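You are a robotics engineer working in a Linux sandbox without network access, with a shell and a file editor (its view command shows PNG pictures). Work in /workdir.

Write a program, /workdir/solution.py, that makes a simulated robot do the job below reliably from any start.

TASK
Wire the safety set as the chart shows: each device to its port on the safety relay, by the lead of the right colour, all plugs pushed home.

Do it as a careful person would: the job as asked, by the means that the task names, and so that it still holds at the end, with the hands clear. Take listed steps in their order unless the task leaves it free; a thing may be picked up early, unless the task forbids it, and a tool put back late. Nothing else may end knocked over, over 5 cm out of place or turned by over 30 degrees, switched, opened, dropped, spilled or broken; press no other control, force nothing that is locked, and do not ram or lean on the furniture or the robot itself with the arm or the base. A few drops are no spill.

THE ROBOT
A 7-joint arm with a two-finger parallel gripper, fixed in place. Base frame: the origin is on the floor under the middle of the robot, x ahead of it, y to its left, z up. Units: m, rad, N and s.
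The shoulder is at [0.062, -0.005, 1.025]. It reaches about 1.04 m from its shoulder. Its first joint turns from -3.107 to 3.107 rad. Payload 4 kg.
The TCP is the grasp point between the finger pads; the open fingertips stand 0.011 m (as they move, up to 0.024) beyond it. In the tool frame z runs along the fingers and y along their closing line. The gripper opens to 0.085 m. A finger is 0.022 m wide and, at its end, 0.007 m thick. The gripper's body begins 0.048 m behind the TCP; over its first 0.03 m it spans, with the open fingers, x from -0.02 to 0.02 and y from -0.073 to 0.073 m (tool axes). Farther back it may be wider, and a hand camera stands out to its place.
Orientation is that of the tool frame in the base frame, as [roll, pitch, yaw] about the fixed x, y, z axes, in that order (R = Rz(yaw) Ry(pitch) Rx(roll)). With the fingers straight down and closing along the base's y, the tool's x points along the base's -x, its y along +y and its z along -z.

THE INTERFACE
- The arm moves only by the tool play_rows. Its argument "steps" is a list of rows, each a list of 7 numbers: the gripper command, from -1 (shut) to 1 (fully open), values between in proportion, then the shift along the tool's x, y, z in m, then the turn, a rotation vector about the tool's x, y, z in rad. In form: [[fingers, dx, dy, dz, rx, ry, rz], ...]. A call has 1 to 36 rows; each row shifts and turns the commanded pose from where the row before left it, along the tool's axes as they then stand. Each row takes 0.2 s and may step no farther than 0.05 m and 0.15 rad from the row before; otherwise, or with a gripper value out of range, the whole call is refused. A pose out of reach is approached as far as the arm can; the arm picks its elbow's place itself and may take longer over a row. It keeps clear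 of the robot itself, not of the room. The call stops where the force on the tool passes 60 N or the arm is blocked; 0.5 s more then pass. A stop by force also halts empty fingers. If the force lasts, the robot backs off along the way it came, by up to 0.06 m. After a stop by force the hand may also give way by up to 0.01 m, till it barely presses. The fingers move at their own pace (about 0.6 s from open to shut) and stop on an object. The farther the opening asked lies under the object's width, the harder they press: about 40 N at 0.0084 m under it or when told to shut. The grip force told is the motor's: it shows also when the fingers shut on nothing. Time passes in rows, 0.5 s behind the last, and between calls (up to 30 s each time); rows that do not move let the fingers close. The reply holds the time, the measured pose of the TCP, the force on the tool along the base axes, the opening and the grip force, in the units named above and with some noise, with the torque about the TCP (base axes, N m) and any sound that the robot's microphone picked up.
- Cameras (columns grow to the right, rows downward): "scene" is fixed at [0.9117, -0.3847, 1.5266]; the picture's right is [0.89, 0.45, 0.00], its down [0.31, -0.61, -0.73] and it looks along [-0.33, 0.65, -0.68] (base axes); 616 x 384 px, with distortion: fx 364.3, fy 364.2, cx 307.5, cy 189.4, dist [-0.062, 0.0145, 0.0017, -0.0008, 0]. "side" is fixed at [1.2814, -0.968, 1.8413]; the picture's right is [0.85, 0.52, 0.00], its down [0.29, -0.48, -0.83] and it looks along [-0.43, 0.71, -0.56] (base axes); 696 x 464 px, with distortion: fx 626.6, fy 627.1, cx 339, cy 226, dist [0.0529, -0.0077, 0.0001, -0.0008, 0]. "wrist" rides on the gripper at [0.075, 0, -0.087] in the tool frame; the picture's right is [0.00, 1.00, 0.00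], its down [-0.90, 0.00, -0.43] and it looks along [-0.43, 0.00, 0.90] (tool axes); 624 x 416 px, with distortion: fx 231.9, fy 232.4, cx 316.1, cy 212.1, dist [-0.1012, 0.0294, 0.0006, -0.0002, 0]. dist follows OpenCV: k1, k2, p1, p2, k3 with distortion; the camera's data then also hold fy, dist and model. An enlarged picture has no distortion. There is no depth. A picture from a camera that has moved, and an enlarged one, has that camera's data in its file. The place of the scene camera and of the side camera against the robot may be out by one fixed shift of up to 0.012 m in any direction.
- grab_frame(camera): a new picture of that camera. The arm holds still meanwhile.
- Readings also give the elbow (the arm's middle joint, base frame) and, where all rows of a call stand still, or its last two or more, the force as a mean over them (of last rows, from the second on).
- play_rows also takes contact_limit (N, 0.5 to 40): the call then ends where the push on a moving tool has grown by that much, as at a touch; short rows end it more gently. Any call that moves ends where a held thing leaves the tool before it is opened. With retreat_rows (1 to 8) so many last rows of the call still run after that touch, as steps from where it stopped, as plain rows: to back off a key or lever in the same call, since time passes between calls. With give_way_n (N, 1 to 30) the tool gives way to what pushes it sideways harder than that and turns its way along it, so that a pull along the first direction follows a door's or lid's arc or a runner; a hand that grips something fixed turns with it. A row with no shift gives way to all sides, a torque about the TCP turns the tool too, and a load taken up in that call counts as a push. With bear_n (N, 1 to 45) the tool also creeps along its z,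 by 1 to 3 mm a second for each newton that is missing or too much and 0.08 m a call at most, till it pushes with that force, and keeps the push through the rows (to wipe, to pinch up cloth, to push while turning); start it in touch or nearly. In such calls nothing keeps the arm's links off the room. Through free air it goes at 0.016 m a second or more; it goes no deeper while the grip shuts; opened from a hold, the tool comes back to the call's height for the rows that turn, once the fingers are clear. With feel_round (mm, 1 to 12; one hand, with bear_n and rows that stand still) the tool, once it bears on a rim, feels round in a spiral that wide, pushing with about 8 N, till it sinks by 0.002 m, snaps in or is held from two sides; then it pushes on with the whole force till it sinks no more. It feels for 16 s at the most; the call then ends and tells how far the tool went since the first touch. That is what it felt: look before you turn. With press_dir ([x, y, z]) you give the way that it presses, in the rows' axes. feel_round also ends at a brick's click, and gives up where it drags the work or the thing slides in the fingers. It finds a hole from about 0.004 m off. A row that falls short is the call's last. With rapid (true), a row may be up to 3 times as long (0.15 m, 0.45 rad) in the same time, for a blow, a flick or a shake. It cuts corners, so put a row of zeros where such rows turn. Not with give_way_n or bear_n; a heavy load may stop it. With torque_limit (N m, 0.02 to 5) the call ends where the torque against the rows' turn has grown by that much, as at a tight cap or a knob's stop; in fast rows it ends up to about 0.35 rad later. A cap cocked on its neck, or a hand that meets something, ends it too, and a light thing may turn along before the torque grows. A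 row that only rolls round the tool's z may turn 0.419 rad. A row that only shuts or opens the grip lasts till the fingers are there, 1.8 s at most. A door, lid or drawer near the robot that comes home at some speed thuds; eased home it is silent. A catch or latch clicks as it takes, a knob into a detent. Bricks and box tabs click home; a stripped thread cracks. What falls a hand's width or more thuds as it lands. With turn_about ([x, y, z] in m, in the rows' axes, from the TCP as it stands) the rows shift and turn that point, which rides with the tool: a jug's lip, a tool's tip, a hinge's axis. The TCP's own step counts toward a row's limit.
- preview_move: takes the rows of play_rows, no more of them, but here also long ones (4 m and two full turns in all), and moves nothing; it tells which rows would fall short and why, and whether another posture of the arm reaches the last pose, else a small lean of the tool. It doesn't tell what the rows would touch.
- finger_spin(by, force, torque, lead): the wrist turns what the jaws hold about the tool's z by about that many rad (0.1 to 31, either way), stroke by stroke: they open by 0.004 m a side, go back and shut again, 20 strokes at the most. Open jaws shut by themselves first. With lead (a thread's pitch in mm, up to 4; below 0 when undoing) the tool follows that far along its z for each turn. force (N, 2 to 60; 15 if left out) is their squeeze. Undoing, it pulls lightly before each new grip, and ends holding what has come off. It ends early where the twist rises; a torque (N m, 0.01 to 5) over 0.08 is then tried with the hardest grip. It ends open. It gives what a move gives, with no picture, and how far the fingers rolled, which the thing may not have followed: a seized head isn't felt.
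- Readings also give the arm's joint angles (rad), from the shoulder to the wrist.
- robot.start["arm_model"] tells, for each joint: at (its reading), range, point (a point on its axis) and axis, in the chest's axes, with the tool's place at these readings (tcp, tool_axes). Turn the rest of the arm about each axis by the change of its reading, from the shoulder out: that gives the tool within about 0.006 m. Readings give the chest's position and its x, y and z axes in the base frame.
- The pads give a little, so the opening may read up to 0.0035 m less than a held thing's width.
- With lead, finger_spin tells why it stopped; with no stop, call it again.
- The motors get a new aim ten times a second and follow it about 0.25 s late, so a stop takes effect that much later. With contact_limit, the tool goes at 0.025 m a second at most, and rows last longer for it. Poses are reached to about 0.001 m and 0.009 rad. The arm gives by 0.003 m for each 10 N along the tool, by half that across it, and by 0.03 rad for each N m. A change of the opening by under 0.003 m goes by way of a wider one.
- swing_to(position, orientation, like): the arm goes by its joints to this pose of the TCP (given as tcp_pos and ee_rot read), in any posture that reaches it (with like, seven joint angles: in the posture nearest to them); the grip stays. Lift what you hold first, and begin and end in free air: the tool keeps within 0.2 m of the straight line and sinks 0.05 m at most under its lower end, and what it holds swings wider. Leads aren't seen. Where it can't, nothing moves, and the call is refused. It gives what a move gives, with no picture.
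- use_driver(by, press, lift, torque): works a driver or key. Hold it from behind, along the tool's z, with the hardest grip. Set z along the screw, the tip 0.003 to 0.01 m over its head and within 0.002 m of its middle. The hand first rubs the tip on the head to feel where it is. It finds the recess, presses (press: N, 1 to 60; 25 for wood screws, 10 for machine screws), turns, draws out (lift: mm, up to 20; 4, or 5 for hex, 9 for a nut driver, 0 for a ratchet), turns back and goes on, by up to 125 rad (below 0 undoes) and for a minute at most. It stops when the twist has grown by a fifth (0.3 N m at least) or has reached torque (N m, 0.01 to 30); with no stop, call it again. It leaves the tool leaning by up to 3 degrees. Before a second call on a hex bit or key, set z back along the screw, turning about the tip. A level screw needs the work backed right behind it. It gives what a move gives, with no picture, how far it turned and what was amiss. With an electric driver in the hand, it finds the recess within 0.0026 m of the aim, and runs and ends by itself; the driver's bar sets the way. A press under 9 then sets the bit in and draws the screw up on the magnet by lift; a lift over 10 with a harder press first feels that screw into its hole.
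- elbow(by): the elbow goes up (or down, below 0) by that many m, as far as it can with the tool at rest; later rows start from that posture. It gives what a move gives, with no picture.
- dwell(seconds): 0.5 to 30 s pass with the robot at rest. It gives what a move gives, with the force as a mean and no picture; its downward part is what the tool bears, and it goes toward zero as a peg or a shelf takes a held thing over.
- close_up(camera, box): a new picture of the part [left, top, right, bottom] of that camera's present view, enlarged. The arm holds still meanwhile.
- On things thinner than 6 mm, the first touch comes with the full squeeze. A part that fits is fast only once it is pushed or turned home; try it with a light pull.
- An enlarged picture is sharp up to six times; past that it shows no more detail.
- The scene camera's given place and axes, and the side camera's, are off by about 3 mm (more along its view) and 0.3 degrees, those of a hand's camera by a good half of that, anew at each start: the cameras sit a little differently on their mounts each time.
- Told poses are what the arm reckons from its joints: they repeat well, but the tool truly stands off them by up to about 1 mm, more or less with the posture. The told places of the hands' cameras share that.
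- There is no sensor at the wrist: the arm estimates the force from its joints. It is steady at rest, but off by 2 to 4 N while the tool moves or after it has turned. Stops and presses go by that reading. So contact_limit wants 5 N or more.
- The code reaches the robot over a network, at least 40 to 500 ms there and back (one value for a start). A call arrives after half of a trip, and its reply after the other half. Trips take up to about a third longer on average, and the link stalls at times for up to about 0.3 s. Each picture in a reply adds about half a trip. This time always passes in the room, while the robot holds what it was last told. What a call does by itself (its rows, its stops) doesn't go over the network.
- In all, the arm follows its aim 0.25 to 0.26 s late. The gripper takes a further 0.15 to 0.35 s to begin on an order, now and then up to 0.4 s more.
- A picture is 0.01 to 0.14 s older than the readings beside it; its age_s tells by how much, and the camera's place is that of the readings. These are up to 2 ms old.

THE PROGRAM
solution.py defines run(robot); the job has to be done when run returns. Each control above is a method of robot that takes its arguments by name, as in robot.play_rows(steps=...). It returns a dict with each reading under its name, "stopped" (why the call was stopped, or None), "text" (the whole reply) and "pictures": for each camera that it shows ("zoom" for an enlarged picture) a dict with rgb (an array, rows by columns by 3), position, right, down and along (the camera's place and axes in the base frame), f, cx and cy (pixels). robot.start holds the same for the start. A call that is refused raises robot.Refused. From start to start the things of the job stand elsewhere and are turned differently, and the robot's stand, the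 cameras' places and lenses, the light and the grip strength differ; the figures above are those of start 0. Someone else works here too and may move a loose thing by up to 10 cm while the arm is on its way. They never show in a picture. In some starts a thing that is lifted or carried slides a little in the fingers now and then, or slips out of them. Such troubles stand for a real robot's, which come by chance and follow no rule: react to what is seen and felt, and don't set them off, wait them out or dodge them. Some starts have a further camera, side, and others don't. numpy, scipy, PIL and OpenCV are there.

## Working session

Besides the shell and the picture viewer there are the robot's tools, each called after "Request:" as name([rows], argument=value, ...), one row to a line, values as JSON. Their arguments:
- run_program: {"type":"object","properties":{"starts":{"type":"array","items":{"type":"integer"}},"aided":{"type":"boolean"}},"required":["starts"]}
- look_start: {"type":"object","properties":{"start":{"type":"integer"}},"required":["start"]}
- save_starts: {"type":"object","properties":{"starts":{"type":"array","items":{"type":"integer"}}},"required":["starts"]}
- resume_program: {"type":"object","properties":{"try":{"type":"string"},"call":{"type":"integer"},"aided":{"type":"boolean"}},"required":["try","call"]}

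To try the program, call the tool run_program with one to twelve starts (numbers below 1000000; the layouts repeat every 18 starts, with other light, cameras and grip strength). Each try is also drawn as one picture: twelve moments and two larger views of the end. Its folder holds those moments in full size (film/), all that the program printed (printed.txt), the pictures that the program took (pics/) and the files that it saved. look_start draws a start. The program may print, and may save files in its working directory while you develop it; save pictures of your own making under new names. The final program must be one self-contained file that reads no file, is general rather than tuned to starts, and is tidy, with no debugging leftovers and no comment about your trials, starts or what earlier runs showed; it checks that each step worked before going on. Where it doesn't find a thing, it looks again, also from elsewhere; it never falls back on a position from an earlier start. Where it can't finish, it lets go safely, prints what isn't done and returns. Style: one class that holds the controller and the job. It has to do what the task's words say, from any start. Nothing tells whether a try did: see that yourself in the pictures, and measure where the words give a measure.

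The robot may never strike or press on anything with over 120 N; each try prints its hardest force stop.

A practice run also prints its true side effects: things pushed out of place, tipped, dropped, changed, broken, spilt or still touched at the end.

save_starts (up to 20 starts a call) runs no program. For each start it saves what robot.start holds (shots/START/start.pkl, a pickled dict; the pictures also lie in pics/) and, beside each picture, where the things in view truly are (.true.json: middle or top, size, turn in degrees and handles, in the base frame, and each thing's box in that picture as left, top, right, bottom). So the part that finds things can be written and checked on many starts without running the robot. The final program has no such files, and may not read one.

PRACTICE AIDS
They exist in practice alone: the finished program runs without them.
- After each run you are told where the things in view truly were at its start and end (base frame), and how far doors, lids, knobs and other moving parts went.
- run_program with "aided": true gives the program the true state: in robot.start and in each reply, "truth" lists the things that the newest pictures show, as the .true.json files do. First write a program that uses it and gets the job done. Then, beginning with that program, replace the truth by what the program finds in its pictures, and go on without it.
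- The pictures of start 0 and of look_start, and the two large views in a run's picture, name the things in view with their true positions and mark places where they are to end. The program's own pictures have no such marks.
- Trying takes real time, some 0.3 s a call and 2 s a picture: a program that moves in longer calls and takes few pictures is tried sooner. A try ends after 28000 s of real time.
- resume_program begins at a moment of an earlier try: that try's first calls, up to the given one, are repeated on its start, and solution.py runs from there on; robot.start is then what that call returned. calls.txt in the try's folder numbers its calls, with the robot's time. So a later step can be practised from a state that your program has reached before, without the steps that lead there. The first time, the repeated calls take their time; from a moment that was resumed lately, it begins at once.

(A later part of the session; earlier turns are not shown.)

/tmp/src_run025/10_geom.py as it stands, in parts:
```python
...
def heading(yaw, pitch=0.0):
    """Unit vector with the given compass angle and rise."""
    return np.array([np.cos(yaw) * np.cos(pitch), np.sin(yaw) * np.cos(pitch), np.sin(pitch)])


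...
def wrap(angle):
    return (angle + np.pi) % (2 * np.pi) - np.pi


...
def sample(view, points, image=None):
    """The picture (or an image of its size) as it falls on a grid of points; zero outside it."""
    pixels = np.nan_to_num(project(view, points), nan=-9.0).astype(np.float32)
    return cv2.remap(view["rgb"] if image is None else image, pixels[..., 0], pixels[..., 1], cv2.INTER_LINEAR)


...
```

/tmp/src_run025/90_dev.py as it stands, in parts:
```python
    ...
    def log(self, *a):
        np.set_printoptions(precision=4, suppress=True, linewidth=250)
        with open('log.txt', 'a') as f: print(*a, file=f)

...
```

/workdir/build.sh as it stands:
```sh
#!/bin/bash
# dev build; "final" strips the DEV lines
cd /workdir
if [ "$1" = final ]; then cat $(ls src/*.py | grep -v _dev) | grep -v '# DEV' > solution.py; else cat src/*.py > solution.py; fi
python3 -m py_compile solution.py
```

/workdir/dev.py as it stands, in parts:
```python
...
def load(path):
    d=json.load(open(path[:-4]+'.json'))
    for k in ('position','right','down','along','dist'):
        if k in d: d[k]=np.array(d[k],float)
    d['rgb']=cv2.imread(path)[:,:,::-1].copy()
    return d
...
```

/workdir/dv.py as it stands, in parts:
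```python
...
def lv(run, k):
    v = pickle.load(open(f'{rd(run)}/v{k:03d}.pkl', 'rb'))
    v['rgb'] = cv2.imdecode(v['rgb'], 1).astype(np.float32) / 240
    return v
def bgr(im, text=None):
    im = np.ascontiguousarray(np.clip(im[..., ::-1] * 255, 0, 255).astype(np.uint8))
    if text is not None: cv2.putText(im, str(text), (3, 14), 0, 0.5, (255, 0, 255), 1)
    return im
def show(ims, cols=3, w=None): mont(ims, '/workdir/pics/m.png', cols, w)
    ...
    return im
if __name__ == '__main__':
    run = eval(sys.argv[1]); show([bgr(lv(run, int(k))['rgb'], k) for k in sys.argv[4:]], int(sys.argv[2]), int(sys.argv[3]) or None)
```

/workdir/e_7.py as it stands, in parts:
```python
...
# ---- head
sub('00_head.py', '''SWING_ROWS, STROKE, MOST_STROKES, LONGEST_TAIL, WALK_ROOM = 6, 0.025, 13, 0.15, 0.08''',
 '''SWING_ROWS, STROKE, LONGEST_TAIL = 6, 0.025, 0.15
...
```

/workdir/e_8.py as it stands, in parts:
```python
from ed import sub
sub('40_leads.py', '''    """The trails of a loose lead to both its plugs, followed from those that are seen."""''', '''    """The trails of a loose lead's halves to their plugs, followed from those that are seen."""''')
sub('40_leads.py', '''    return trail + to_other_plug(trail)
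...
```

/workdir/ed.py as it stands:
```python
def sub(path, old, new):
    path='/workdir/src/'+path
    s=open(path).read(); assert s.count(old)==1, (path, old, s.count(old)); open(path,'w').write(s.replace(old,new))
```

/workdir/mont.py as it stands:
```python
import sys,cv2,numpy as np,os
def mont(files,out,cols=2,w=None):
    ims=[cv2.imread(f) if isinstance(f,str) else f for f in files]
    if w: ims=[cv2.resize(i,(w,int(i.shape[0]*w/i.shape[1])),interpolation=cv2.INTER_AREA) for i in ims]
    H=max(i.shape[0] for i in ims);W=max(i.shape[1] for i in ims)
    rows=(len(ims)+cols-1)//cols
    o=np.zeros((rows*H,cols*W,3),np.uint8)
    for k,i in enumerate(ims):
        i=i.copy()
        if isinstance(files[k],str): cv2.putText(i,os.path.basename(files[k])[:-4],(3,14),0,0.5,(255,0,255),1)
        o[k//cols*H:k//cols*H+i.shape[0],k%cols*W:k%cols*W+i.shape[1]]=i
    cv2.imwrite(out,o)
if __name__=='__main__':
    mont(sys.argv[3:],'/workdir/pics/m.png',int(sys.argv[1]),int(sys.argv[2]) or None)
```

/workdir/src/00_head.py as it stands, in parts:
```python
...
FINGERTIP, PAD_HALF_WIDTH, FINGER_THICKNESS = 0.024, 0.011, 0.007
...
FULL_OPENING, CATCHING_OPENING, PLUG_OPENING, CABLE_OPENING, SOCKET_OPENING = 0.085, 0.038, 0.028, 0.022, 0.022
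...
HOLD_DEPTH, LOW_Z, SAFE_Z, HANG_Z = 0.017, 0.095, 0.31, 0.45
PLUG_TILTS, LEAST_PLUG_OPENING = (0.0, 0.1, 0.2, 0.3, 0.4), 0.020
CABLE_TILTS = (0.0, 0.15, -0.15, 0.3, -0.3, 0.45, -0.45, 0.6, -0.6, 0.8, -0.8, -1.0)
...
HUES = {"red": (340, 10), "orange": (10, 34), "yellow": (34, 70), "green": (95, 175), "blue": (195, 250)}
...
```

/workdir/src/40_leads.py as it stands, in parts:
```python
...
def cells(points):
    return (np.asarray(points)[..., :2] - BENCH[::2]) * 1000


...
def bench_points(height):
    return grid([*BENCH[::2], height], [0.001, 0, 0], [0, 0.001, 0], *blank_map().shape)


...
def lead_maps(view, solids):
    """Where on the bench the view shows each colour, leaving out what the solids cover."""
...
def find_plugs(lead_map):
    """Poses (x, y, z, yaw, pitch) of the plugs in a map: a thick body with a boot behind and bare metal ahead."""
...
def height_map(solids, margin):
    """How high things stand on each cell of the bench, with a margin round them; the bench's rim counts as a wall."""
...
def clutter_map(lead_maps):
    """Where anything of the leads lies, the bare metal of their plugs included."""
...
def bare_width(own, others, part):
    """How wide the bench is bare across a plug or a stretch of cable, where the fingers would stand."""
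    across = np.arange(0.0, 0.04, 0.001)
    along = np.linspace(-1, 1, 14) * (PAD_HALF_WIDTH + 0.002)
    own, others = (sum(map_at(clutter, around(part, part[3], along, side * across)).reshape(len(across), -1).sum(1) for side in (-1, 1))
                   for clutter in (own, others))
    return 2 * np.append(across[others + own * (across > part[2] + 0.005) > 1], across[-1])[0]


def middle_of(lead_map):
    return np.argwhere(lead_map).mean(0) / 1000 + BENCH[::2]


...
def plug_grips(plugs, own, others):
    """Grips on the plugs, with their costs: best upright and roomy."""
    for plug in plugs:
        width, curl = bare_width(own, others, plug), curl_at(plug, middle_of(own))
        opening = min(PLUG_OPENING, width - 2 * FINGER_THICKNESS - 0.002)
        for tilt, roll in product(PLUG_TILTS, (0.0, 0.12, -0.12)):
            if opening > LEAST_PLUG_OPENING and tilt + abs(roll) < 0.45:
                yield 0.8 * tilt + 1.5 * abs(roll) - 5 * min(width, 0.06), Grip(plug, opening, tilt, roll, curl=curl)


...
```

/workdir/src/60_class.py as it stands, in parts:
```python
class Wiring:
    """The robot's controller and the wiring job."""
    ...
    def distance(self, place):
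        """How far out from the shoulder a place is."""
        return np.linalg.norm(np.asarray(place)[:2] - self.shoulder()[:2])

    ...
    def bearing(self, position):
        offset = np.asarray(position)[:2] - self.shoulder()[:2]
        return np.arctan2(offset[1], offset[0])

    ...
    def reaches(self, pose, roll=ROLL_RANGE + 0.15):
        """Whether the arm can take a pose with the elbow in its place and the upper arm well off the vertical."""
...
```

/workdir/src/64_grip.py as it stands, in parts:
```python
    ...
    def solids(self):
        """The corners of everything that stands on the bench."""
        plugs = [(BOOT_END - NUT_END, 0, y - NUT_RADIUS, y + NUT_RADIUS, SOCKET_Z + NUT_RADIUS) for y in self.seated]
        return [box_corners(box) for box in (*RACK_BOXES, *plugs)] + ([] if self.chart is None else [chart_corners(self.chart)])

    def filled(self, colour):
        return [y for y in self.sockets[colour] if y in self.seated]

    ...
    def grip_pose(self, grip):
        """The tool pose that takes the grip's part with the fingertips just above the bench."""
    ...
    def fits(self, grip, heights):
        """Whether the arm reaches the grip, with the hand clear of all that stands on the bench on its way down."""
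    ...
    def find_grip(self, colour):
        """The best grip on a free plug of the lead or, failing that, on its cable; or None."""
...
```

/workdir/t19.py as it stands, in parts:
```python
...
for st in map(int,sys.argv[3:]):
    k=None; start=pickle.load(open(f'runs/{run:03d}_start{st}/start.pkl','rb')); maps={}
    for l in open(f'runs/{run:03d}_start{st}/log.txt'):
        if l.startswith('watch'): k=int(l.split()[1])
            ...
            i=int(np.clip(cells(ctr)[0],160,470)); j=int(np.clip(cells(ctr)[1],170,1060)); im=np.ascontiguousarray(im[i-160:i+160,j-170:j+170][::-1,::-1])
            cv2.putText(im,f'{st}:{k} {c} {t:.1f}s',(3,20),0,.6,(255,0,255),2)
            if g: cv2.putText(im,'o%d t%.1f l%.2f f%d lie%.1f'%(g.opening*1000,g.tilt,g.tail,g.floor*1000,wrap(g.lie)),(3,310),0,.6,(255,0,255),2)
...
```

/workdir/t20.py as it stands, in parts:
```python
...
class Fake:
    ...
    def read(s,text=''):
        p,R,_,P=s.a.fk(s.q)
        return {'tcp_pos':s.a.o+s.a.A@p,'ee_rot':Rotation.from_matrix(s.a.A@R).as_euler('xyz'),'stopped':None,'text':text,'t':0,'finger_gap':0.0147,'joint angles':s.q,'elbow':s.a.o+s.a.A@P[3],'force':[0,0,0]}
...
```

Request:
resume_program(try="026_start56", call=375)

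```text
start 56: the program ran to its end; ended at 741 s after 18 calls; force stops 0; side effects: ss green lead is still touched; picture: runs/027_start56/film.png
truly, at the start (base frame, m): yellow lead middle [0.58, -0.416, 0.743]; yellow plug middle [0.678, -0.36, 0.748], turned -75.0 degrees; yellow plug middle [0.693, -0.414, 0.748], turned -75.0 degrees; blue lead middle [0.365, 0.387, 0.743]; blue plug middle [0.476, 0.41, 0.748], turned -92.0 degrees; blue plug middle [0.474, 0.355, 0.748], turned -92.0 degrees; red lead middle [0.56, 0.295, 0.743]; red plug middle [0.667, 0.329, 0.748], turned -87.0 degrees; red plug middle [0.67, 0.273, 0.748], turned -87.0 degrees; orange lead middle [0.387, -0.03, 0.743]; orange plug middle [0.39, 0.166, 0.748], turned 174.0 degrees; orange plug middle [0.387, -0.226, 0.748], turned 5.0 degrees; green lead middle [0.503, -0.485, 0.743]; green plug middle [0.617, -0.494, 0.748], turned -104.0 degrees; green plug middle [0.598, -0.545, 0.748], turned -111.0 degrees
truly, at the end (base frame, m): yellow lead middle [0.384, 0.084, 0.76]; yellow plug middle [0.483, 0.175, 0.777], turned -90.0 degrees; yellow plug middle [0.483, -0.001, 0.778], turned -90.0 degrees; blue lead middle [0.384, 0.014, 0.759]; blue plug middle [0.483, 0.105, 0.778], turned -90.0 degrees; blue plug middle [0.483, -0.073, 0.778], turned -90.0 degrees; red lead middle [0.392, -0.072, 0.758]; red plug middle [0.483, 0.035, 0.778], turned -90.0 degrees; red plug middle [0.483, -0.179, 0.778], turned -90.0 degrees; orange lead middle [0.392, -0.144, 0.756]; orange plug middle [0.483, -0.247, 0.778], turned 88.0 degrees; orange plug middle [0.483, -0.037, 0.778], turned 90.0 degrees; green lead middle [0.47, -0.49, 0.743]; green plug middle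 [0.573, -0.512, 0.748], turned -125.0 degrees; green plug middle [0.569, -0.548, 0.748], turned -102.0 degrees
```

```bash
cd /workdir; grep stroke runs/027_start56/log.txt; python3 dv.py "(27,56)" 3 520 1 2 3 4 5 6 7 8
```

```text
  stroke 0.0031
  stroke 0.0031
  stroke 0.0029
  stroke 0.0029
  stroke 0.0029
```

View /workdir/pics/m.png

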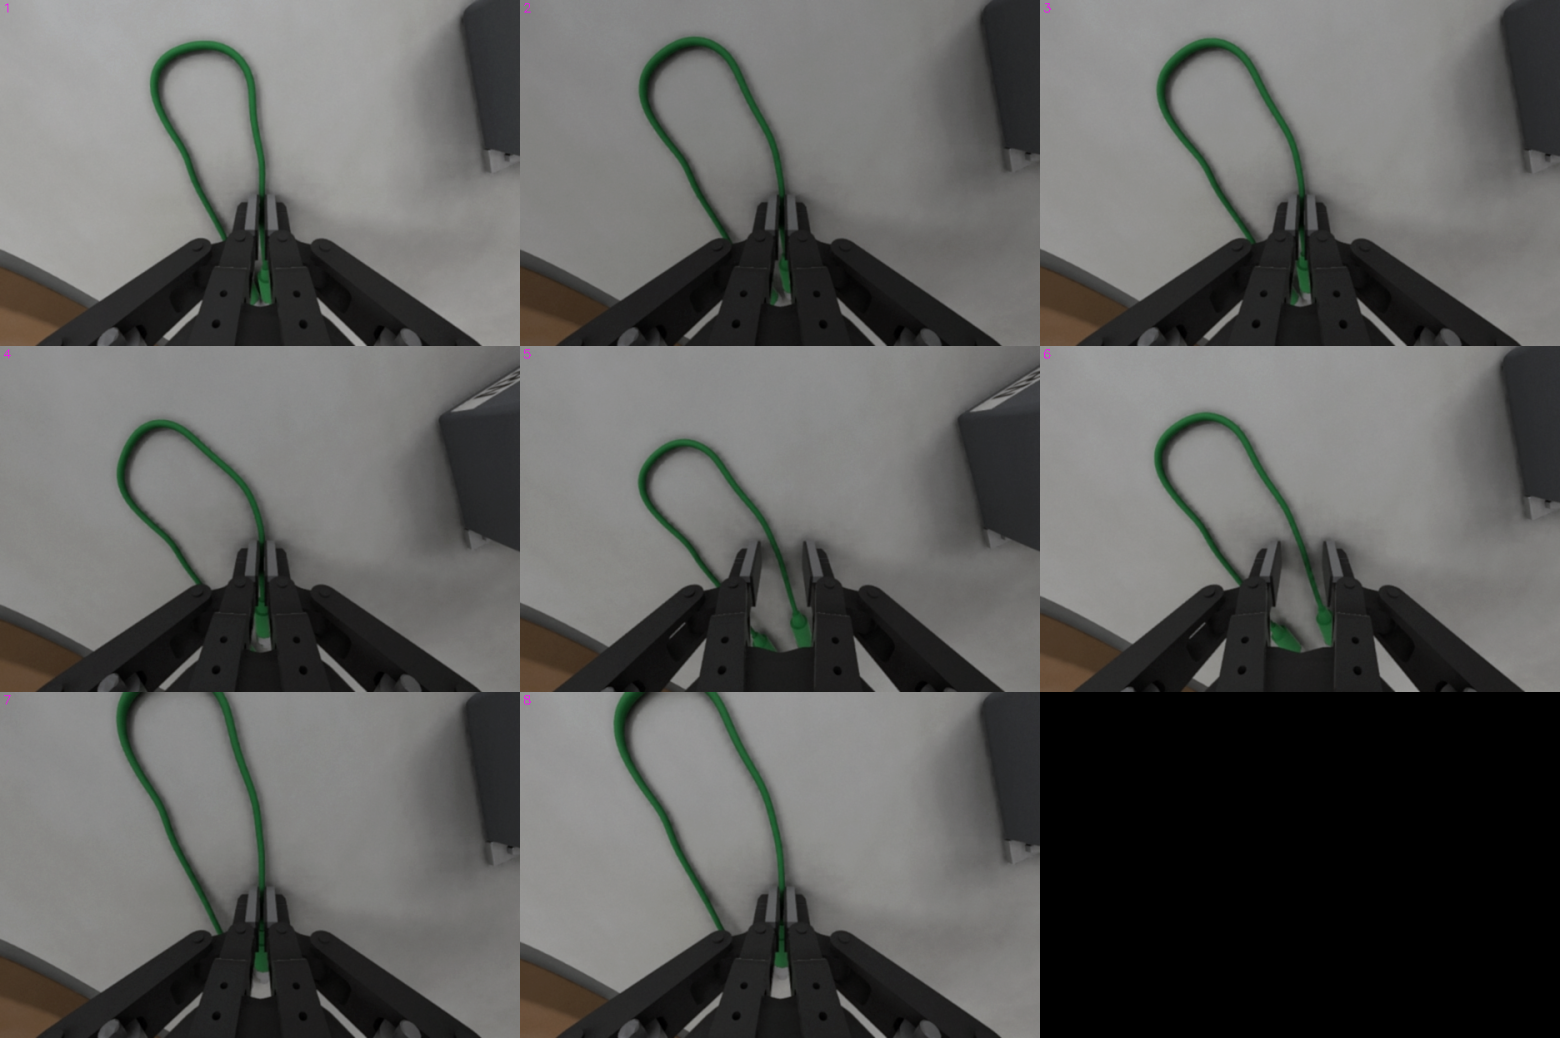

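```bash
cd /workdir; ./build.sh; cat > t27.py <<'EOF'
# why no direct plug grip on loose leads?
from dv import *
run=int(sys.argv[1]); ims=[]
def mk(run,st,k):
    start=pickle.load(open(f'runs/{run:03d}_start{st}/start.pkl','rb'))
    v=lv((run,st),k); w=Wiring.__new__(Wiring); w.seated=v['seated']; w.chart=v['chart']; w.start=start; w.origin=v['origin']; w.axes=v['frame']
    w.sockets=dict(yellow=(.036,.212),blue=(-.036,.142),red=(.072,-.142),orange=(0.,-.21),green=(-.072,-.278))
    w.in_sight=lead_maps(v,w.solids()); w.maps={a:b for a,b in w.in_sight.items() if b.any()}; w.speeds={}; w.bad_grips=[]; w.landings=Counter(); w.log=lambda *a:0; w.find_lead=lambda c:w.in_sight[c].sum()>400
    return w,v
if __name__=='__main__':
  for st in map(int,sys.argv[2:]):
    k=None; L=open(f'runs/{run:03d}_start{st}/log.txt').read().splitlines()
    for n,l in enumerate(L):
        if l.startswith('watch'): k=int(l.split()[1])
        if l.startswith('grip'):
            c=l.split()[2]
            if 'True' in l and float(L[n+1].split()[-3])==0: continue
            w,v=mk(run,st,k)
            if w.filled(c): continue
            own=w.in_sight[c]; others=clutter_map(w.in_sight[o] for o in HUES if o!=c)
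            plugs=find_plugs(own); g=w.find_grip(c)
            print(st,k,c,'->',g and (np.round(g.part[:4],2),np.round(g[1:6],3)))
            H=height_map(w.solids(),0.007)
            for p in plugs:
                gs=[g for _,g in plug_grips([p],own,others)]
                print('    plug',np.round(p[:4],2),'dist %.3f'%w.distance(p),'rel %.2f'%wrap(p[3]-w.bearing(p)),'width %.3f'%bare_width(own,others,p),len(gs),'reach',sum(w.reaches(w.grip_pose(g)) for g in gs),'fit',sum(w.fits(g,H) for g in gs))
            im=bgr(sample(v,bench_points(0.006))); px=lambda p:tuple(np.round(cells(p)[::-1]).astype(int).tolist())
            for p in plugs: cv2.arrowedLine(im,px(p[:3]),px(p[:3]+.03*heading(p[3])),(255,255,0),1)
            if g: cv2.arrowedLine(im,px(g.part[:3]),px(g.part[:3]+.03*heading(g.part[3])),(255,0,255),2)
            ctr=middle_of(own) if own.any() else np.zeros(2)
            i=int(np.clip(cells(ctr)[0],160,470)); j=int(np.clip(cells(ctr)[1],170,1060)); im=np.ascontiguousarray(im[i-160:i+160,j-170:j+170][::-1,::-1])
            cv2.putText(im,f'{st}:{k} {c}',(3,20),0,.6,(255,0,255),2); ims.append(im)
  show(ims[:32],6,255)
EOF
python3 t27.py 26 56 80 54 72 57
```

```text
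56 122 green -> (array([ 0.02, -0.48,  0.  ,  6.  ]), array([0.028, 0.   , 0.   , 0.   , 0.069]))
    plug [ 0.1  -0.49  0.01 -0.54] dist 0.757 rel 0.23 width 0.026 0 reach 0 fit 0
80 27 red -> (array([0.11, 0.27, 0.  , 4.62]), array([ 0.028,  0.15 ,  0.   ,  0.   , -0.192]))
    plug [0.19 0.18 0.01 0.63] dist 0.711 rel 0.43 width 0.078 13 reach 12 fit 0
    plug [0.16 0.23 0.01 0.66] dist 0.689 rel 0.39 width 0.078 13 reach 13 fit 0
80 59 red -> (array([-0.14, -0.45,  0.  ,  1.31]), array([0.028, 0.   , 0.   , 0.   , 0.045]))
    plug [-0.22 -0.36  0.01 -2.97] dist 0.497 rel -2.02 width 0.078 13 reach 4 fit 0
    plug [-0.15 -0.4   0.01  1.95] dist 0.570 rel 2.84 width 0.026 0 reach 0 fit 0
80 99 yellow -> (array([ 0.07, -0.39,  0.  ,  0.5 ]), array([0.028, 0.   , 0.   , 0.   , 0.074]))
    plug [ 0.13 -0.35  0.01  0.57] dist 0.755 rel 1.12 width 0.078 13 reach 6 fit 0
    plug [ 0.17 -0.4   0.01  0.55] dist 0.806 rel 1.13 width 0.078 13 reach 0 fit 0
80 105 yellow -> (array([ 0.23,  0.22,  0.01, -0.54]), array([0.028, 0.2  , 0.   , 0.   , 0.   ]))
    plug [ 0.23  0.22  0.01 -0.54] dist 0.761 rel -0.77 width 0.078 13 reach 7 fit 4
    plug [-0.06  0.21  0.01 -2.11] dist 0.480 rel -2.47 width 0.078 13 reach 0 fit 0
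80 128 green -> (array([ 0.07, -0.47,  0.  ,  6.21]), array([0.028, 0.2  , 0.   , 0.   , 0.079]))
    plug [ 0.16 -0.48  0.01 -0.08] dist 0.847 rel 0.58 width 0.078 13 reach 0 fit 0
    plug [ 0.16 -0.55  0.01 -0.17] dist 0.889 rel 0.56 width 0.078 13 reach 0 fit 0
54 29 red -> (array([0.04, 0.29, 0.  , 4.55]), array([ 0.028,  0.15 ,  0.   ,  0.   , -0.192]))
    plug [0.19 0.19 0.01 0.09] dist 0.764 rel -0.10 width 0.078 13 reach 7 fit 0
    plug [0.19 0.24 0.01 0.12] dist 0.771 rel -0.14 width 0.078 13 reach 7 fit 0
54 129 green -> (array([ 0.02, -0.47,  0.  ,  0.37]), array([0.028, 0.4  , 0.   , 0.   , 0.059]))
    plug [ 0.11 -0.49  0.01  0.43] dist 0.854 rel 1.11 width 0.078 13 reach 0 fit 0
    plug [ 0.08 -0.44  0.01  0.46] dist 0.803 rel 1.11 width 0.078 13 reach 0 fit 0
72 27 red -> (array([0.05, 0.3 , 0.  , 0.74]), array([ 0.028, -0.15 ,  0.   ,  0.   , -0.192]))
    plug [0.19 0.24 0.01 0.09] dist 0.771 rel -0.17 width 0.078 13 reach 7 fit 0
    plug [0.19 0.18 0.01 0.12] dist 0.764 rel -0.06 width 0.078 13 reach 7 fit 0
72 31 red -> (array([-0.12,  0.51,  0.  ,  2.19]), array([0.028, 0.   , 0.   , 0.   , 0.055]))
    plug [-0.17  0.53  0.01  2.86] dist 0.620 rel 1.96 width 0.078 13 reach 13 fit 0
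    plug [-0.03  0.57  0.01  2.12] dist 0.746 rel 1.34 width 0.078 13 reach 4 fit 0
72 97 orange -> (array([-0.08,  0.16,  0.  ,  1.54]), array([0.028, 0.   , 0.   , 0.   , 0.059]))
    plug [-0.06 -0.15  0.01 -1.71] dist 0.533 rel -1.33 width 0.014 0 reach 0 fit 0
    plug [-0.07  0.23  0.01  1.52] dist 0.520 rel 1.15 width 0.000 0 reach 0 fit 0
72 141 green -> (array([-0.01, -0.49,  0.  ,  0.1 ]), array([0.028, 0.2  , 0.   , 0.   , 0.089]))
    plug [ 0.08 -0.45  0.01  0.46] dist 0.805 rel 1.11 width 0.078 13 reach 0 fit 0
    plug [ 0.11 -0.5   0.01  0.46] dist 0.856 rel 1.14 width 0.078 13 reach 0 fit 0
57 136 green -> (array([ 0.08, -0.51,  0.  ,  0.1 ]), array([0.028, 0.4  , 0.   , 0.   , 0.059]))
    plug [ 0.14 -0.48  0.01  0.55] dist 0.839 rel 1.14 width 0.078 13 reach 0 fit 0
    plug [ 0.17 -0.52  0.01  0.55] dist 0.890 rel 1.17 width 0.078 13 reach 0 fit 0
57 140 green -> (array([0.18, 0.33, 0.01, 0.37]), array([ 0.028,  0.3  , -0.12 ,  0.   ,  0.   ]))
    plug [0.18 0.33 0.01 0.37] dist 0.813 rel -0.05 width 0.078 13 reach 4 fit 1
    plug [-0.1   0.27  0.01 -1.68] dist 0.541 rel -2.23 width 0.078 13 reach 2 fit 0
```

View /workdir/pics/m.png

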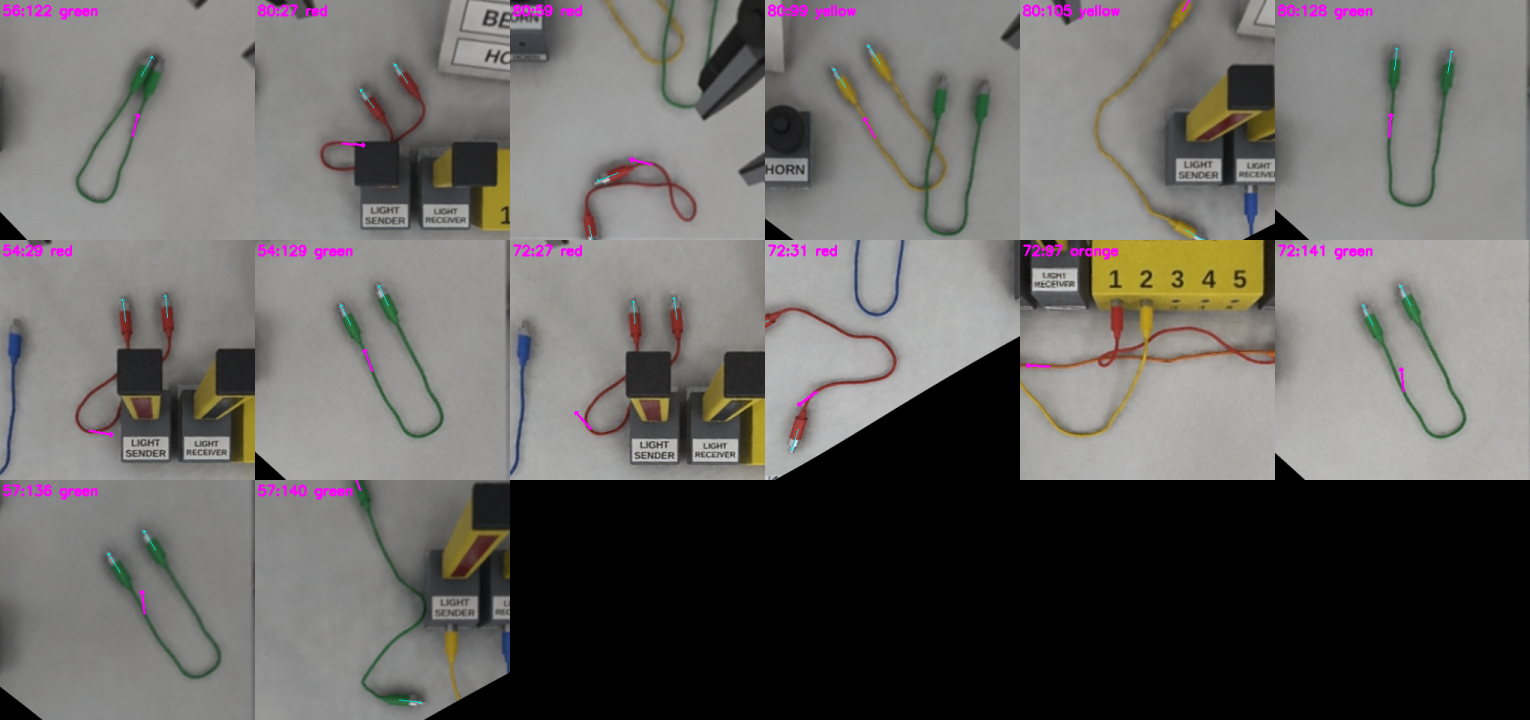

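```bash
cd /workdir; python3 t27.py 26 69 87 105 | cut -c1-150
```

```text
69 87 yellow -> None
    plug [ 0.16 -0.27  0.01 -0.03] dist 0.782 rel 0.39 width 0.078 13 reach 6 fit 0
    plug [ 0.16 -0.22  0.01 -0.03] dist 0.763 rel 0.32 width 0.078 13 reach 8 fit 0
69 92 yellow -> None
    plug [ 0.16 -0.27  0.01 -0.03] dist 0.782 rel 0.39 width 0.078 13 reach 6 fit 0
    plug [ 0.16 -0.22  0.01 -0.  ] dist 0.766 rel 0.35 width 0.078 13 reach 8 fit 0
69 97 yellow -> (array([ 0.07, -0.33,  0.  ,  3.88]), array([ 0.028, -1.   ,  0.   ,  0.   , -0.192]))
    plug [ 0.16 -0.22  0.01 -0.  ] dist 0.763 rel 0.35 width 0.078 13 reach 8 fit 0
    plug [ 0.16 -0.27  0.01 -0.  ] dist 0.782 rel 0.42 width 0.078 13 reach 6 fit 0
69 120 yellow -> None
    plug [ 0.16 -0.27  0.01 -0.03] dist 0.781 rel 0.39 width 0.078 13 reach 6 fit 0
    plug [ 0.16 -0.22  0.01 -0.05] dist 0.762 rel 0.30 width 0.078 13 reach 8 fit 0
69 125 yellow -> None
    plug [ 0.16 -0.27  0.01 -0.  ] dist 0.785 rel 0.42 width 0.078 13 reach 5 fit 0
    plug [ 0.16 -0.22  0.01 -3.11] dist 0.760 rel -2.76 width 0.078 13 reach 0 fit 0
69 130 yellow -> None
    plug [ 0.16 -0.27  0.01 -0.05] dist 0.781 rel 0.37 width 0.078 13 reach 6 fit 0
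    plug [ 0.16 -0.22  0.01 -0.03] dist 0.762 rel 0.32 width 0.078 13 reach 8 fit 0
69 135 yellow -> None
    plug [ 0.16 -0.22  0.01 -0.03] dist 0.761 rel 0.32 width 0.078 13 reach 8 fit 0
    plug [ 0.15 -0.27  0.01 -0.03] dist 0.781 rel 0.39 width 0.078 13 reach 6 fit 0
69 140 yellow -> (array([ 0.09, -0.37,  0.  ,  0.57]), array([ 0.026,  0.45 ,  0.   ,  0.   , -0.192]))
    plug [ 0.16 -0.22  0.01  0.03] dist 0.764 rel 0.38 width 0.078 13 reach 8 fit 0
    plug [ 0.16 -0.27  0.01 -0.  ] dist 0.784 rel 0.42 width 0.078 13 reach 5 fit 0
87 88 yellow -> None
    plug [ 0.16 -0.28  0.01 -0.03] dist 0.783 rel 0.39 width 0.078 13 reach 6 fit 0
    plug [ 0.16 -0.22  0.01 -0.03] dist 0.765 rel 0.32 width 0.078 13 reach 8 fit 0
87 93 yellow -> None
    plug [ 0.16 -0.28  0.01 -0.06] dist 0.784 rel 0.36 width 0.078 13 reach 6 fit 0
    plug [ 0.16 -0.22  0.01 -0.03] dist 0.766 rel 0.32 width 0.078 13 reach 8 fit 0
87 98 yellow -> (array([ 0.07, -0.33,  0.  ,  3.87]), array([ 0.028, -1.   ,  0.   ,  0.   , -0.192]))
    plug [ 0.16 -0.22  0.01 -0.03] dist 0.763 rel 0.32 width 0.078 13 reach 8 fit 0
    plug [ 0.16 -0.28  0.01 -0.  ] dist 0.783 rel 0.42 width 0.078 13 reach 6 fit 0
105 96 yellow -> None
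    plug [ 0.16 -0.27  0.01 -0.03] dist 0.783 rel 0.39 width 0.078 13 reach 6 fit 0
    plug [ 0.16 -0.22  0.01 -0.  ] dist 0.764 rel 0.35 width 0.078 13 reach 8 fit 0
105 101 yellow -> None
    plug [ 0.16 -0.27  0.01 -0.03] dist 0.782 rel 0.39 width 0.078 13 reach 6 fit 0
    plug [ 0.16 -0.22  0.01 -0.02] dist 0.766 rel 0.33 width 0.078 13 reach 8 fit 0
105 106 yellow -> (array([ 0.1 , -0.37,  0.  ,  0.59]), array([ 0.028,  0.6  ,  0.   ,  0.   , -0.192]))
    plug [ 0.16 -0.22  0.01 -0.03] dist 0.764 rel 0.32 width 0.078 13 reach 8 fit 0
    plug [ 0.16 -0.27  0.01 -0.03] dist 0.783 rel 0.39 width 0.078 13 reach 6 fit 0
105 131 yellow -> (array([ 0.21, -0.25,  0.  ,  2.21]), array([ 0.028, -0.45 ,  0.   ,  0.   , -0.04 ]))
    plug [ 0.22 -0.12  0.01 -0.2 ] dist 0.799 rel 0.01 width 0.078 13 reach 4 fit 0
    plug [ 0.23 -0.28  0.01 -1.17] dist 0.852 rel -0.78 width 0.078 13 reach 0 fit 0
105 135 yellow -> (array([-0.14,  0.37,  0.01,  1.  ]), array([0.028, 0.   , 0.   , 0.   , 0.   ]))
    plug [0.06 0.43 0.01 0.06] dist 0.728 rel -0.50 width 0.078 13 reach 11 fit 11
    plug [-0.14  0.37  0.01  1.  ] dist 0.529 rel 0.33 width 0.078 13 reach 13 fit 13
```

View /workdir/pics/m.png

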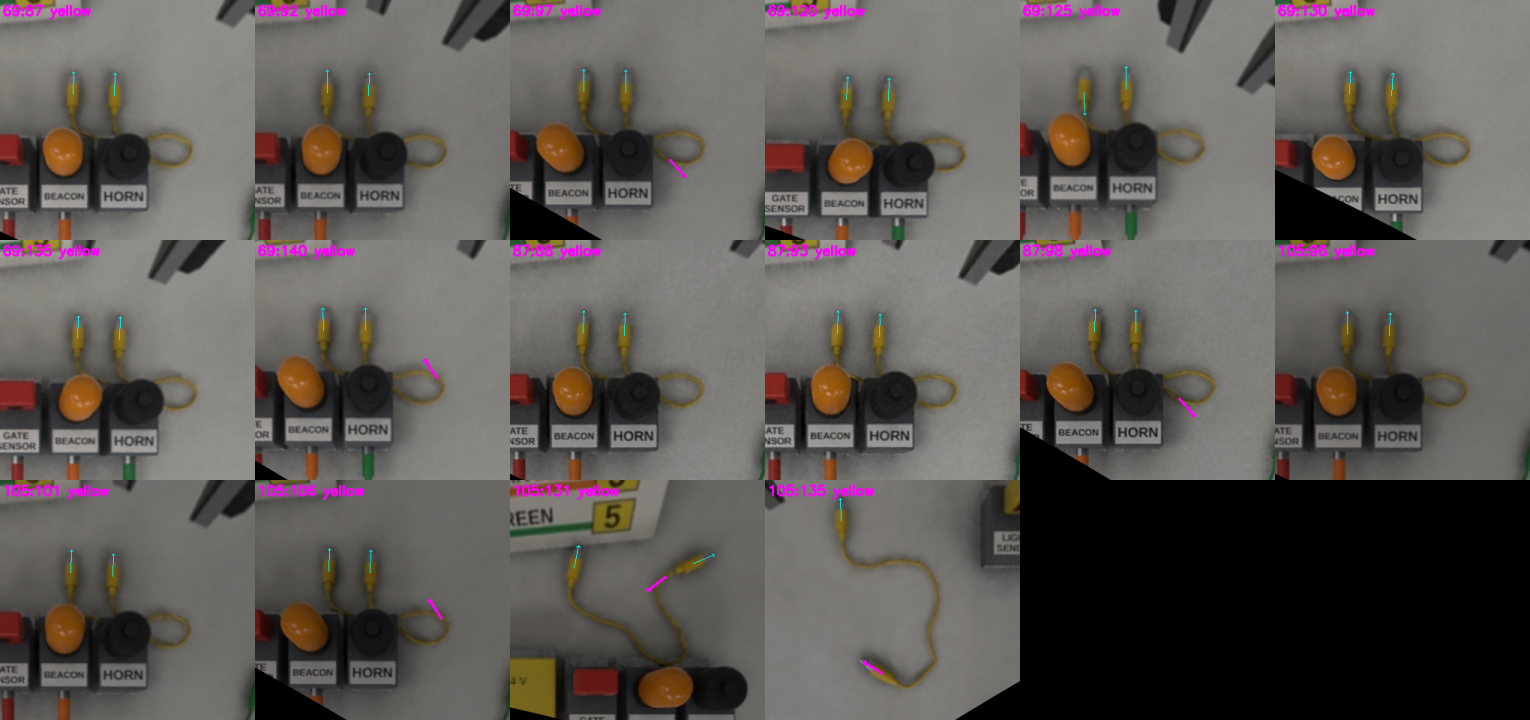

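```bash
cd /workdir; cp -r src /tmp/src_run026; cat ed.py; python3 - <<'EOF'
from ed import sub
sub('40_leads.py', "across[others + own * (across > part[2] + 0.005) > 1]", "across[others + own * (across > OWN_WIDTH / 2) > 1]")
sub('40_leads.py', """        opening = min(PLUG_OPENING, width - 2 * FINGER_THICKNESS - 0.002)
        for tilt, roll in product(PLUG_TILTS, (0.0, 0.12, -0.12)):
            if opening > LEAST_PLUG_OPENING and tilt + abs(roll) < 0.45:
                yield""", """        for tilt, roll in product(PLUG_TILTS, PLUG_ROLLS):
            opening = min(PLUG_OPENING if abs(roll) < 0.15 else SOCKET_OPENING, width - 2 * FINGER_THICKNESS - 0.002)
            if opening > LEAST_PLUG_OPENING:
                yield""")
sub('00_head.py', "PLUG_TILTS, LEAST_PLUG_OPENING = (0.0, 0.1, 0.2, 0.3, 0.4), 0.020", "PLUG_TILTS, PLUG_ROLLS = (0.0, 0.1, 0.2, 0.3, 0.4), (0.0, 0.12, -0.12, 0.19, -0.19, 0.26, -0.26)\nLEAST_PLUG_OPENING, OWN_WIDTH = 0.020, 0.025")
EOF
./build.sh; python3 t27.py 26 69 87 105 56 80 54 72 57 | grep -v "^    plug" | cut -c1-150
```

```text
def sub(path, old, new):
    path='/workdir/src/'+path
    s=open(path).read(); assert s.count(old)==1, (path, old, s.count(old)); open(path,'w').write(s.replace(old,new))
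69 87 yellow -> None
69 92 yellow -> None
69 97 yellow -> (array([ 0.09, -0.37,  0.  , -2.73]), array([ 0.028, -0.3  ,  0.   ,  0.   , -0.192]))
69 120 yellow -> None
69 125 yellow -> None
69 130 yellow -> (array([ 0.09, -0.37,  0.  , -2.82]), array([ 0.028, -0.45 ,  0.   ,  0.   , -0.192]))
69 135 yellow -> None
69 140 yellow -> (array([ 0.09, -0.37,  0.  ,  0.57]), array([ 0.026,  0.45 ,  0.   ,  0.   , -0.192]))
87 88 yellow -> (array([ 0.09, -0.37,  0.  ,  0.5 ]), array([ 0.028,  0.45 ,  0.   ,  0.   , -0.192]))
87 93 yellow -> None
87 98 yellow -> (array([ 0.09, -0.37,  0.  , -2.81]), array([ 0.028, -0.3  ,  0.   ,  0.   , -0.192]))
105 96 yellow -> None
105 101 yellow -> None
105 106 yellow -> (array([ 0.1 , -0.37,  0.  ,  0.59]), array([ 0.028,  0.6  ,  0.   ,  0.   , -0.192]))
105 131 yellow -> (array([ 0.23, -0.28,  0.01, -1.17]), array([0.022, 0.3  , 0.26 , 0.   , 0.   ]))
105 135 yellow -> (array([-0.14,  0.37,  0.01,  1.  ]), array([0.028, 0.   , 0.   , 0.   , 0.   ]))
56 122 green -> (array([ 0.02, -0.48,  0.  ,  6.  ]), array([0.028, 0.   , 0.   , 0.   , 0.069]))
80 27 red -> (array([0.11, 0.27, 0.  , 4.62]), array([ 0.028,  0.15 ,  0.   ,  0.   , -0.192]))
80 59 red -> (array([-0.14, -0.45,  0.  ,  1.31]), array([0.028, 0.   , 0.   , 0.   , 0.045]))
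80 99 yellow -> (array([ 0.17, -0.4 ,  0.01,  0.55]), array([ 0.022,  0.2  , -0.19 ,  0.   ,  0.   ]))
80 105 yellow -> (array([ 0.23,  0.22,  0.01, -0.54]), array([0.028, 0.2  , 0.   , 0.   , 0.   ]))
80 128 green -> (array([ 0.16, -0.48,  0.01, -0.08]), array([ 0.028,  0.4  , -0.12 ,  0.   ,  0.   ]))
54 29 red -> (array([0.04, 0.29, 0.  , 4.55]), array([ 0.028,  0.15 ,  0.   ,  0.   , -0.192]))
54 129 green -> (array([ 0.08, -0.44,  0.01,  0.46]), array([ 0.022,  0.2  , -0.19 ,  0.   ,  0.   ]))
72 27 red -> (array([0.05, 0.3 , 0.  , 0.74]), array([ 0.028, -0.15 ,  0.   ,  0.   , -0.192]))
72 31 red -> (array([-0.17,  0.53,  0.01,  2.86]), array([ 0.022,  0.2  , -0.26 ,  0.   ,  0.   ]))
72 97 orange -> (array([-0.08,  0.16,  0.  ,  1.54]), array([0.028, 0.   , 0.   , 0.   , 0.059]))
72 141 green -> (array([ 0.08, -0.45,  0.01,  0.46]), array([ 0.022,  0.2  , -0.19 ,  0.   ,  0.   ]))
57 136 green -> (array([ 0.14, -0.48,  0.01,  0.55]), array([ 0.022,  0.3  , -0.26 ,  0.   ,  0.   ]))
57 140 green -> (array([0.18, 0.33, 0.01, 0.37]), array([ 0.028,  0.3  , -0.12 ,  0.   ,  0.   ]))
```

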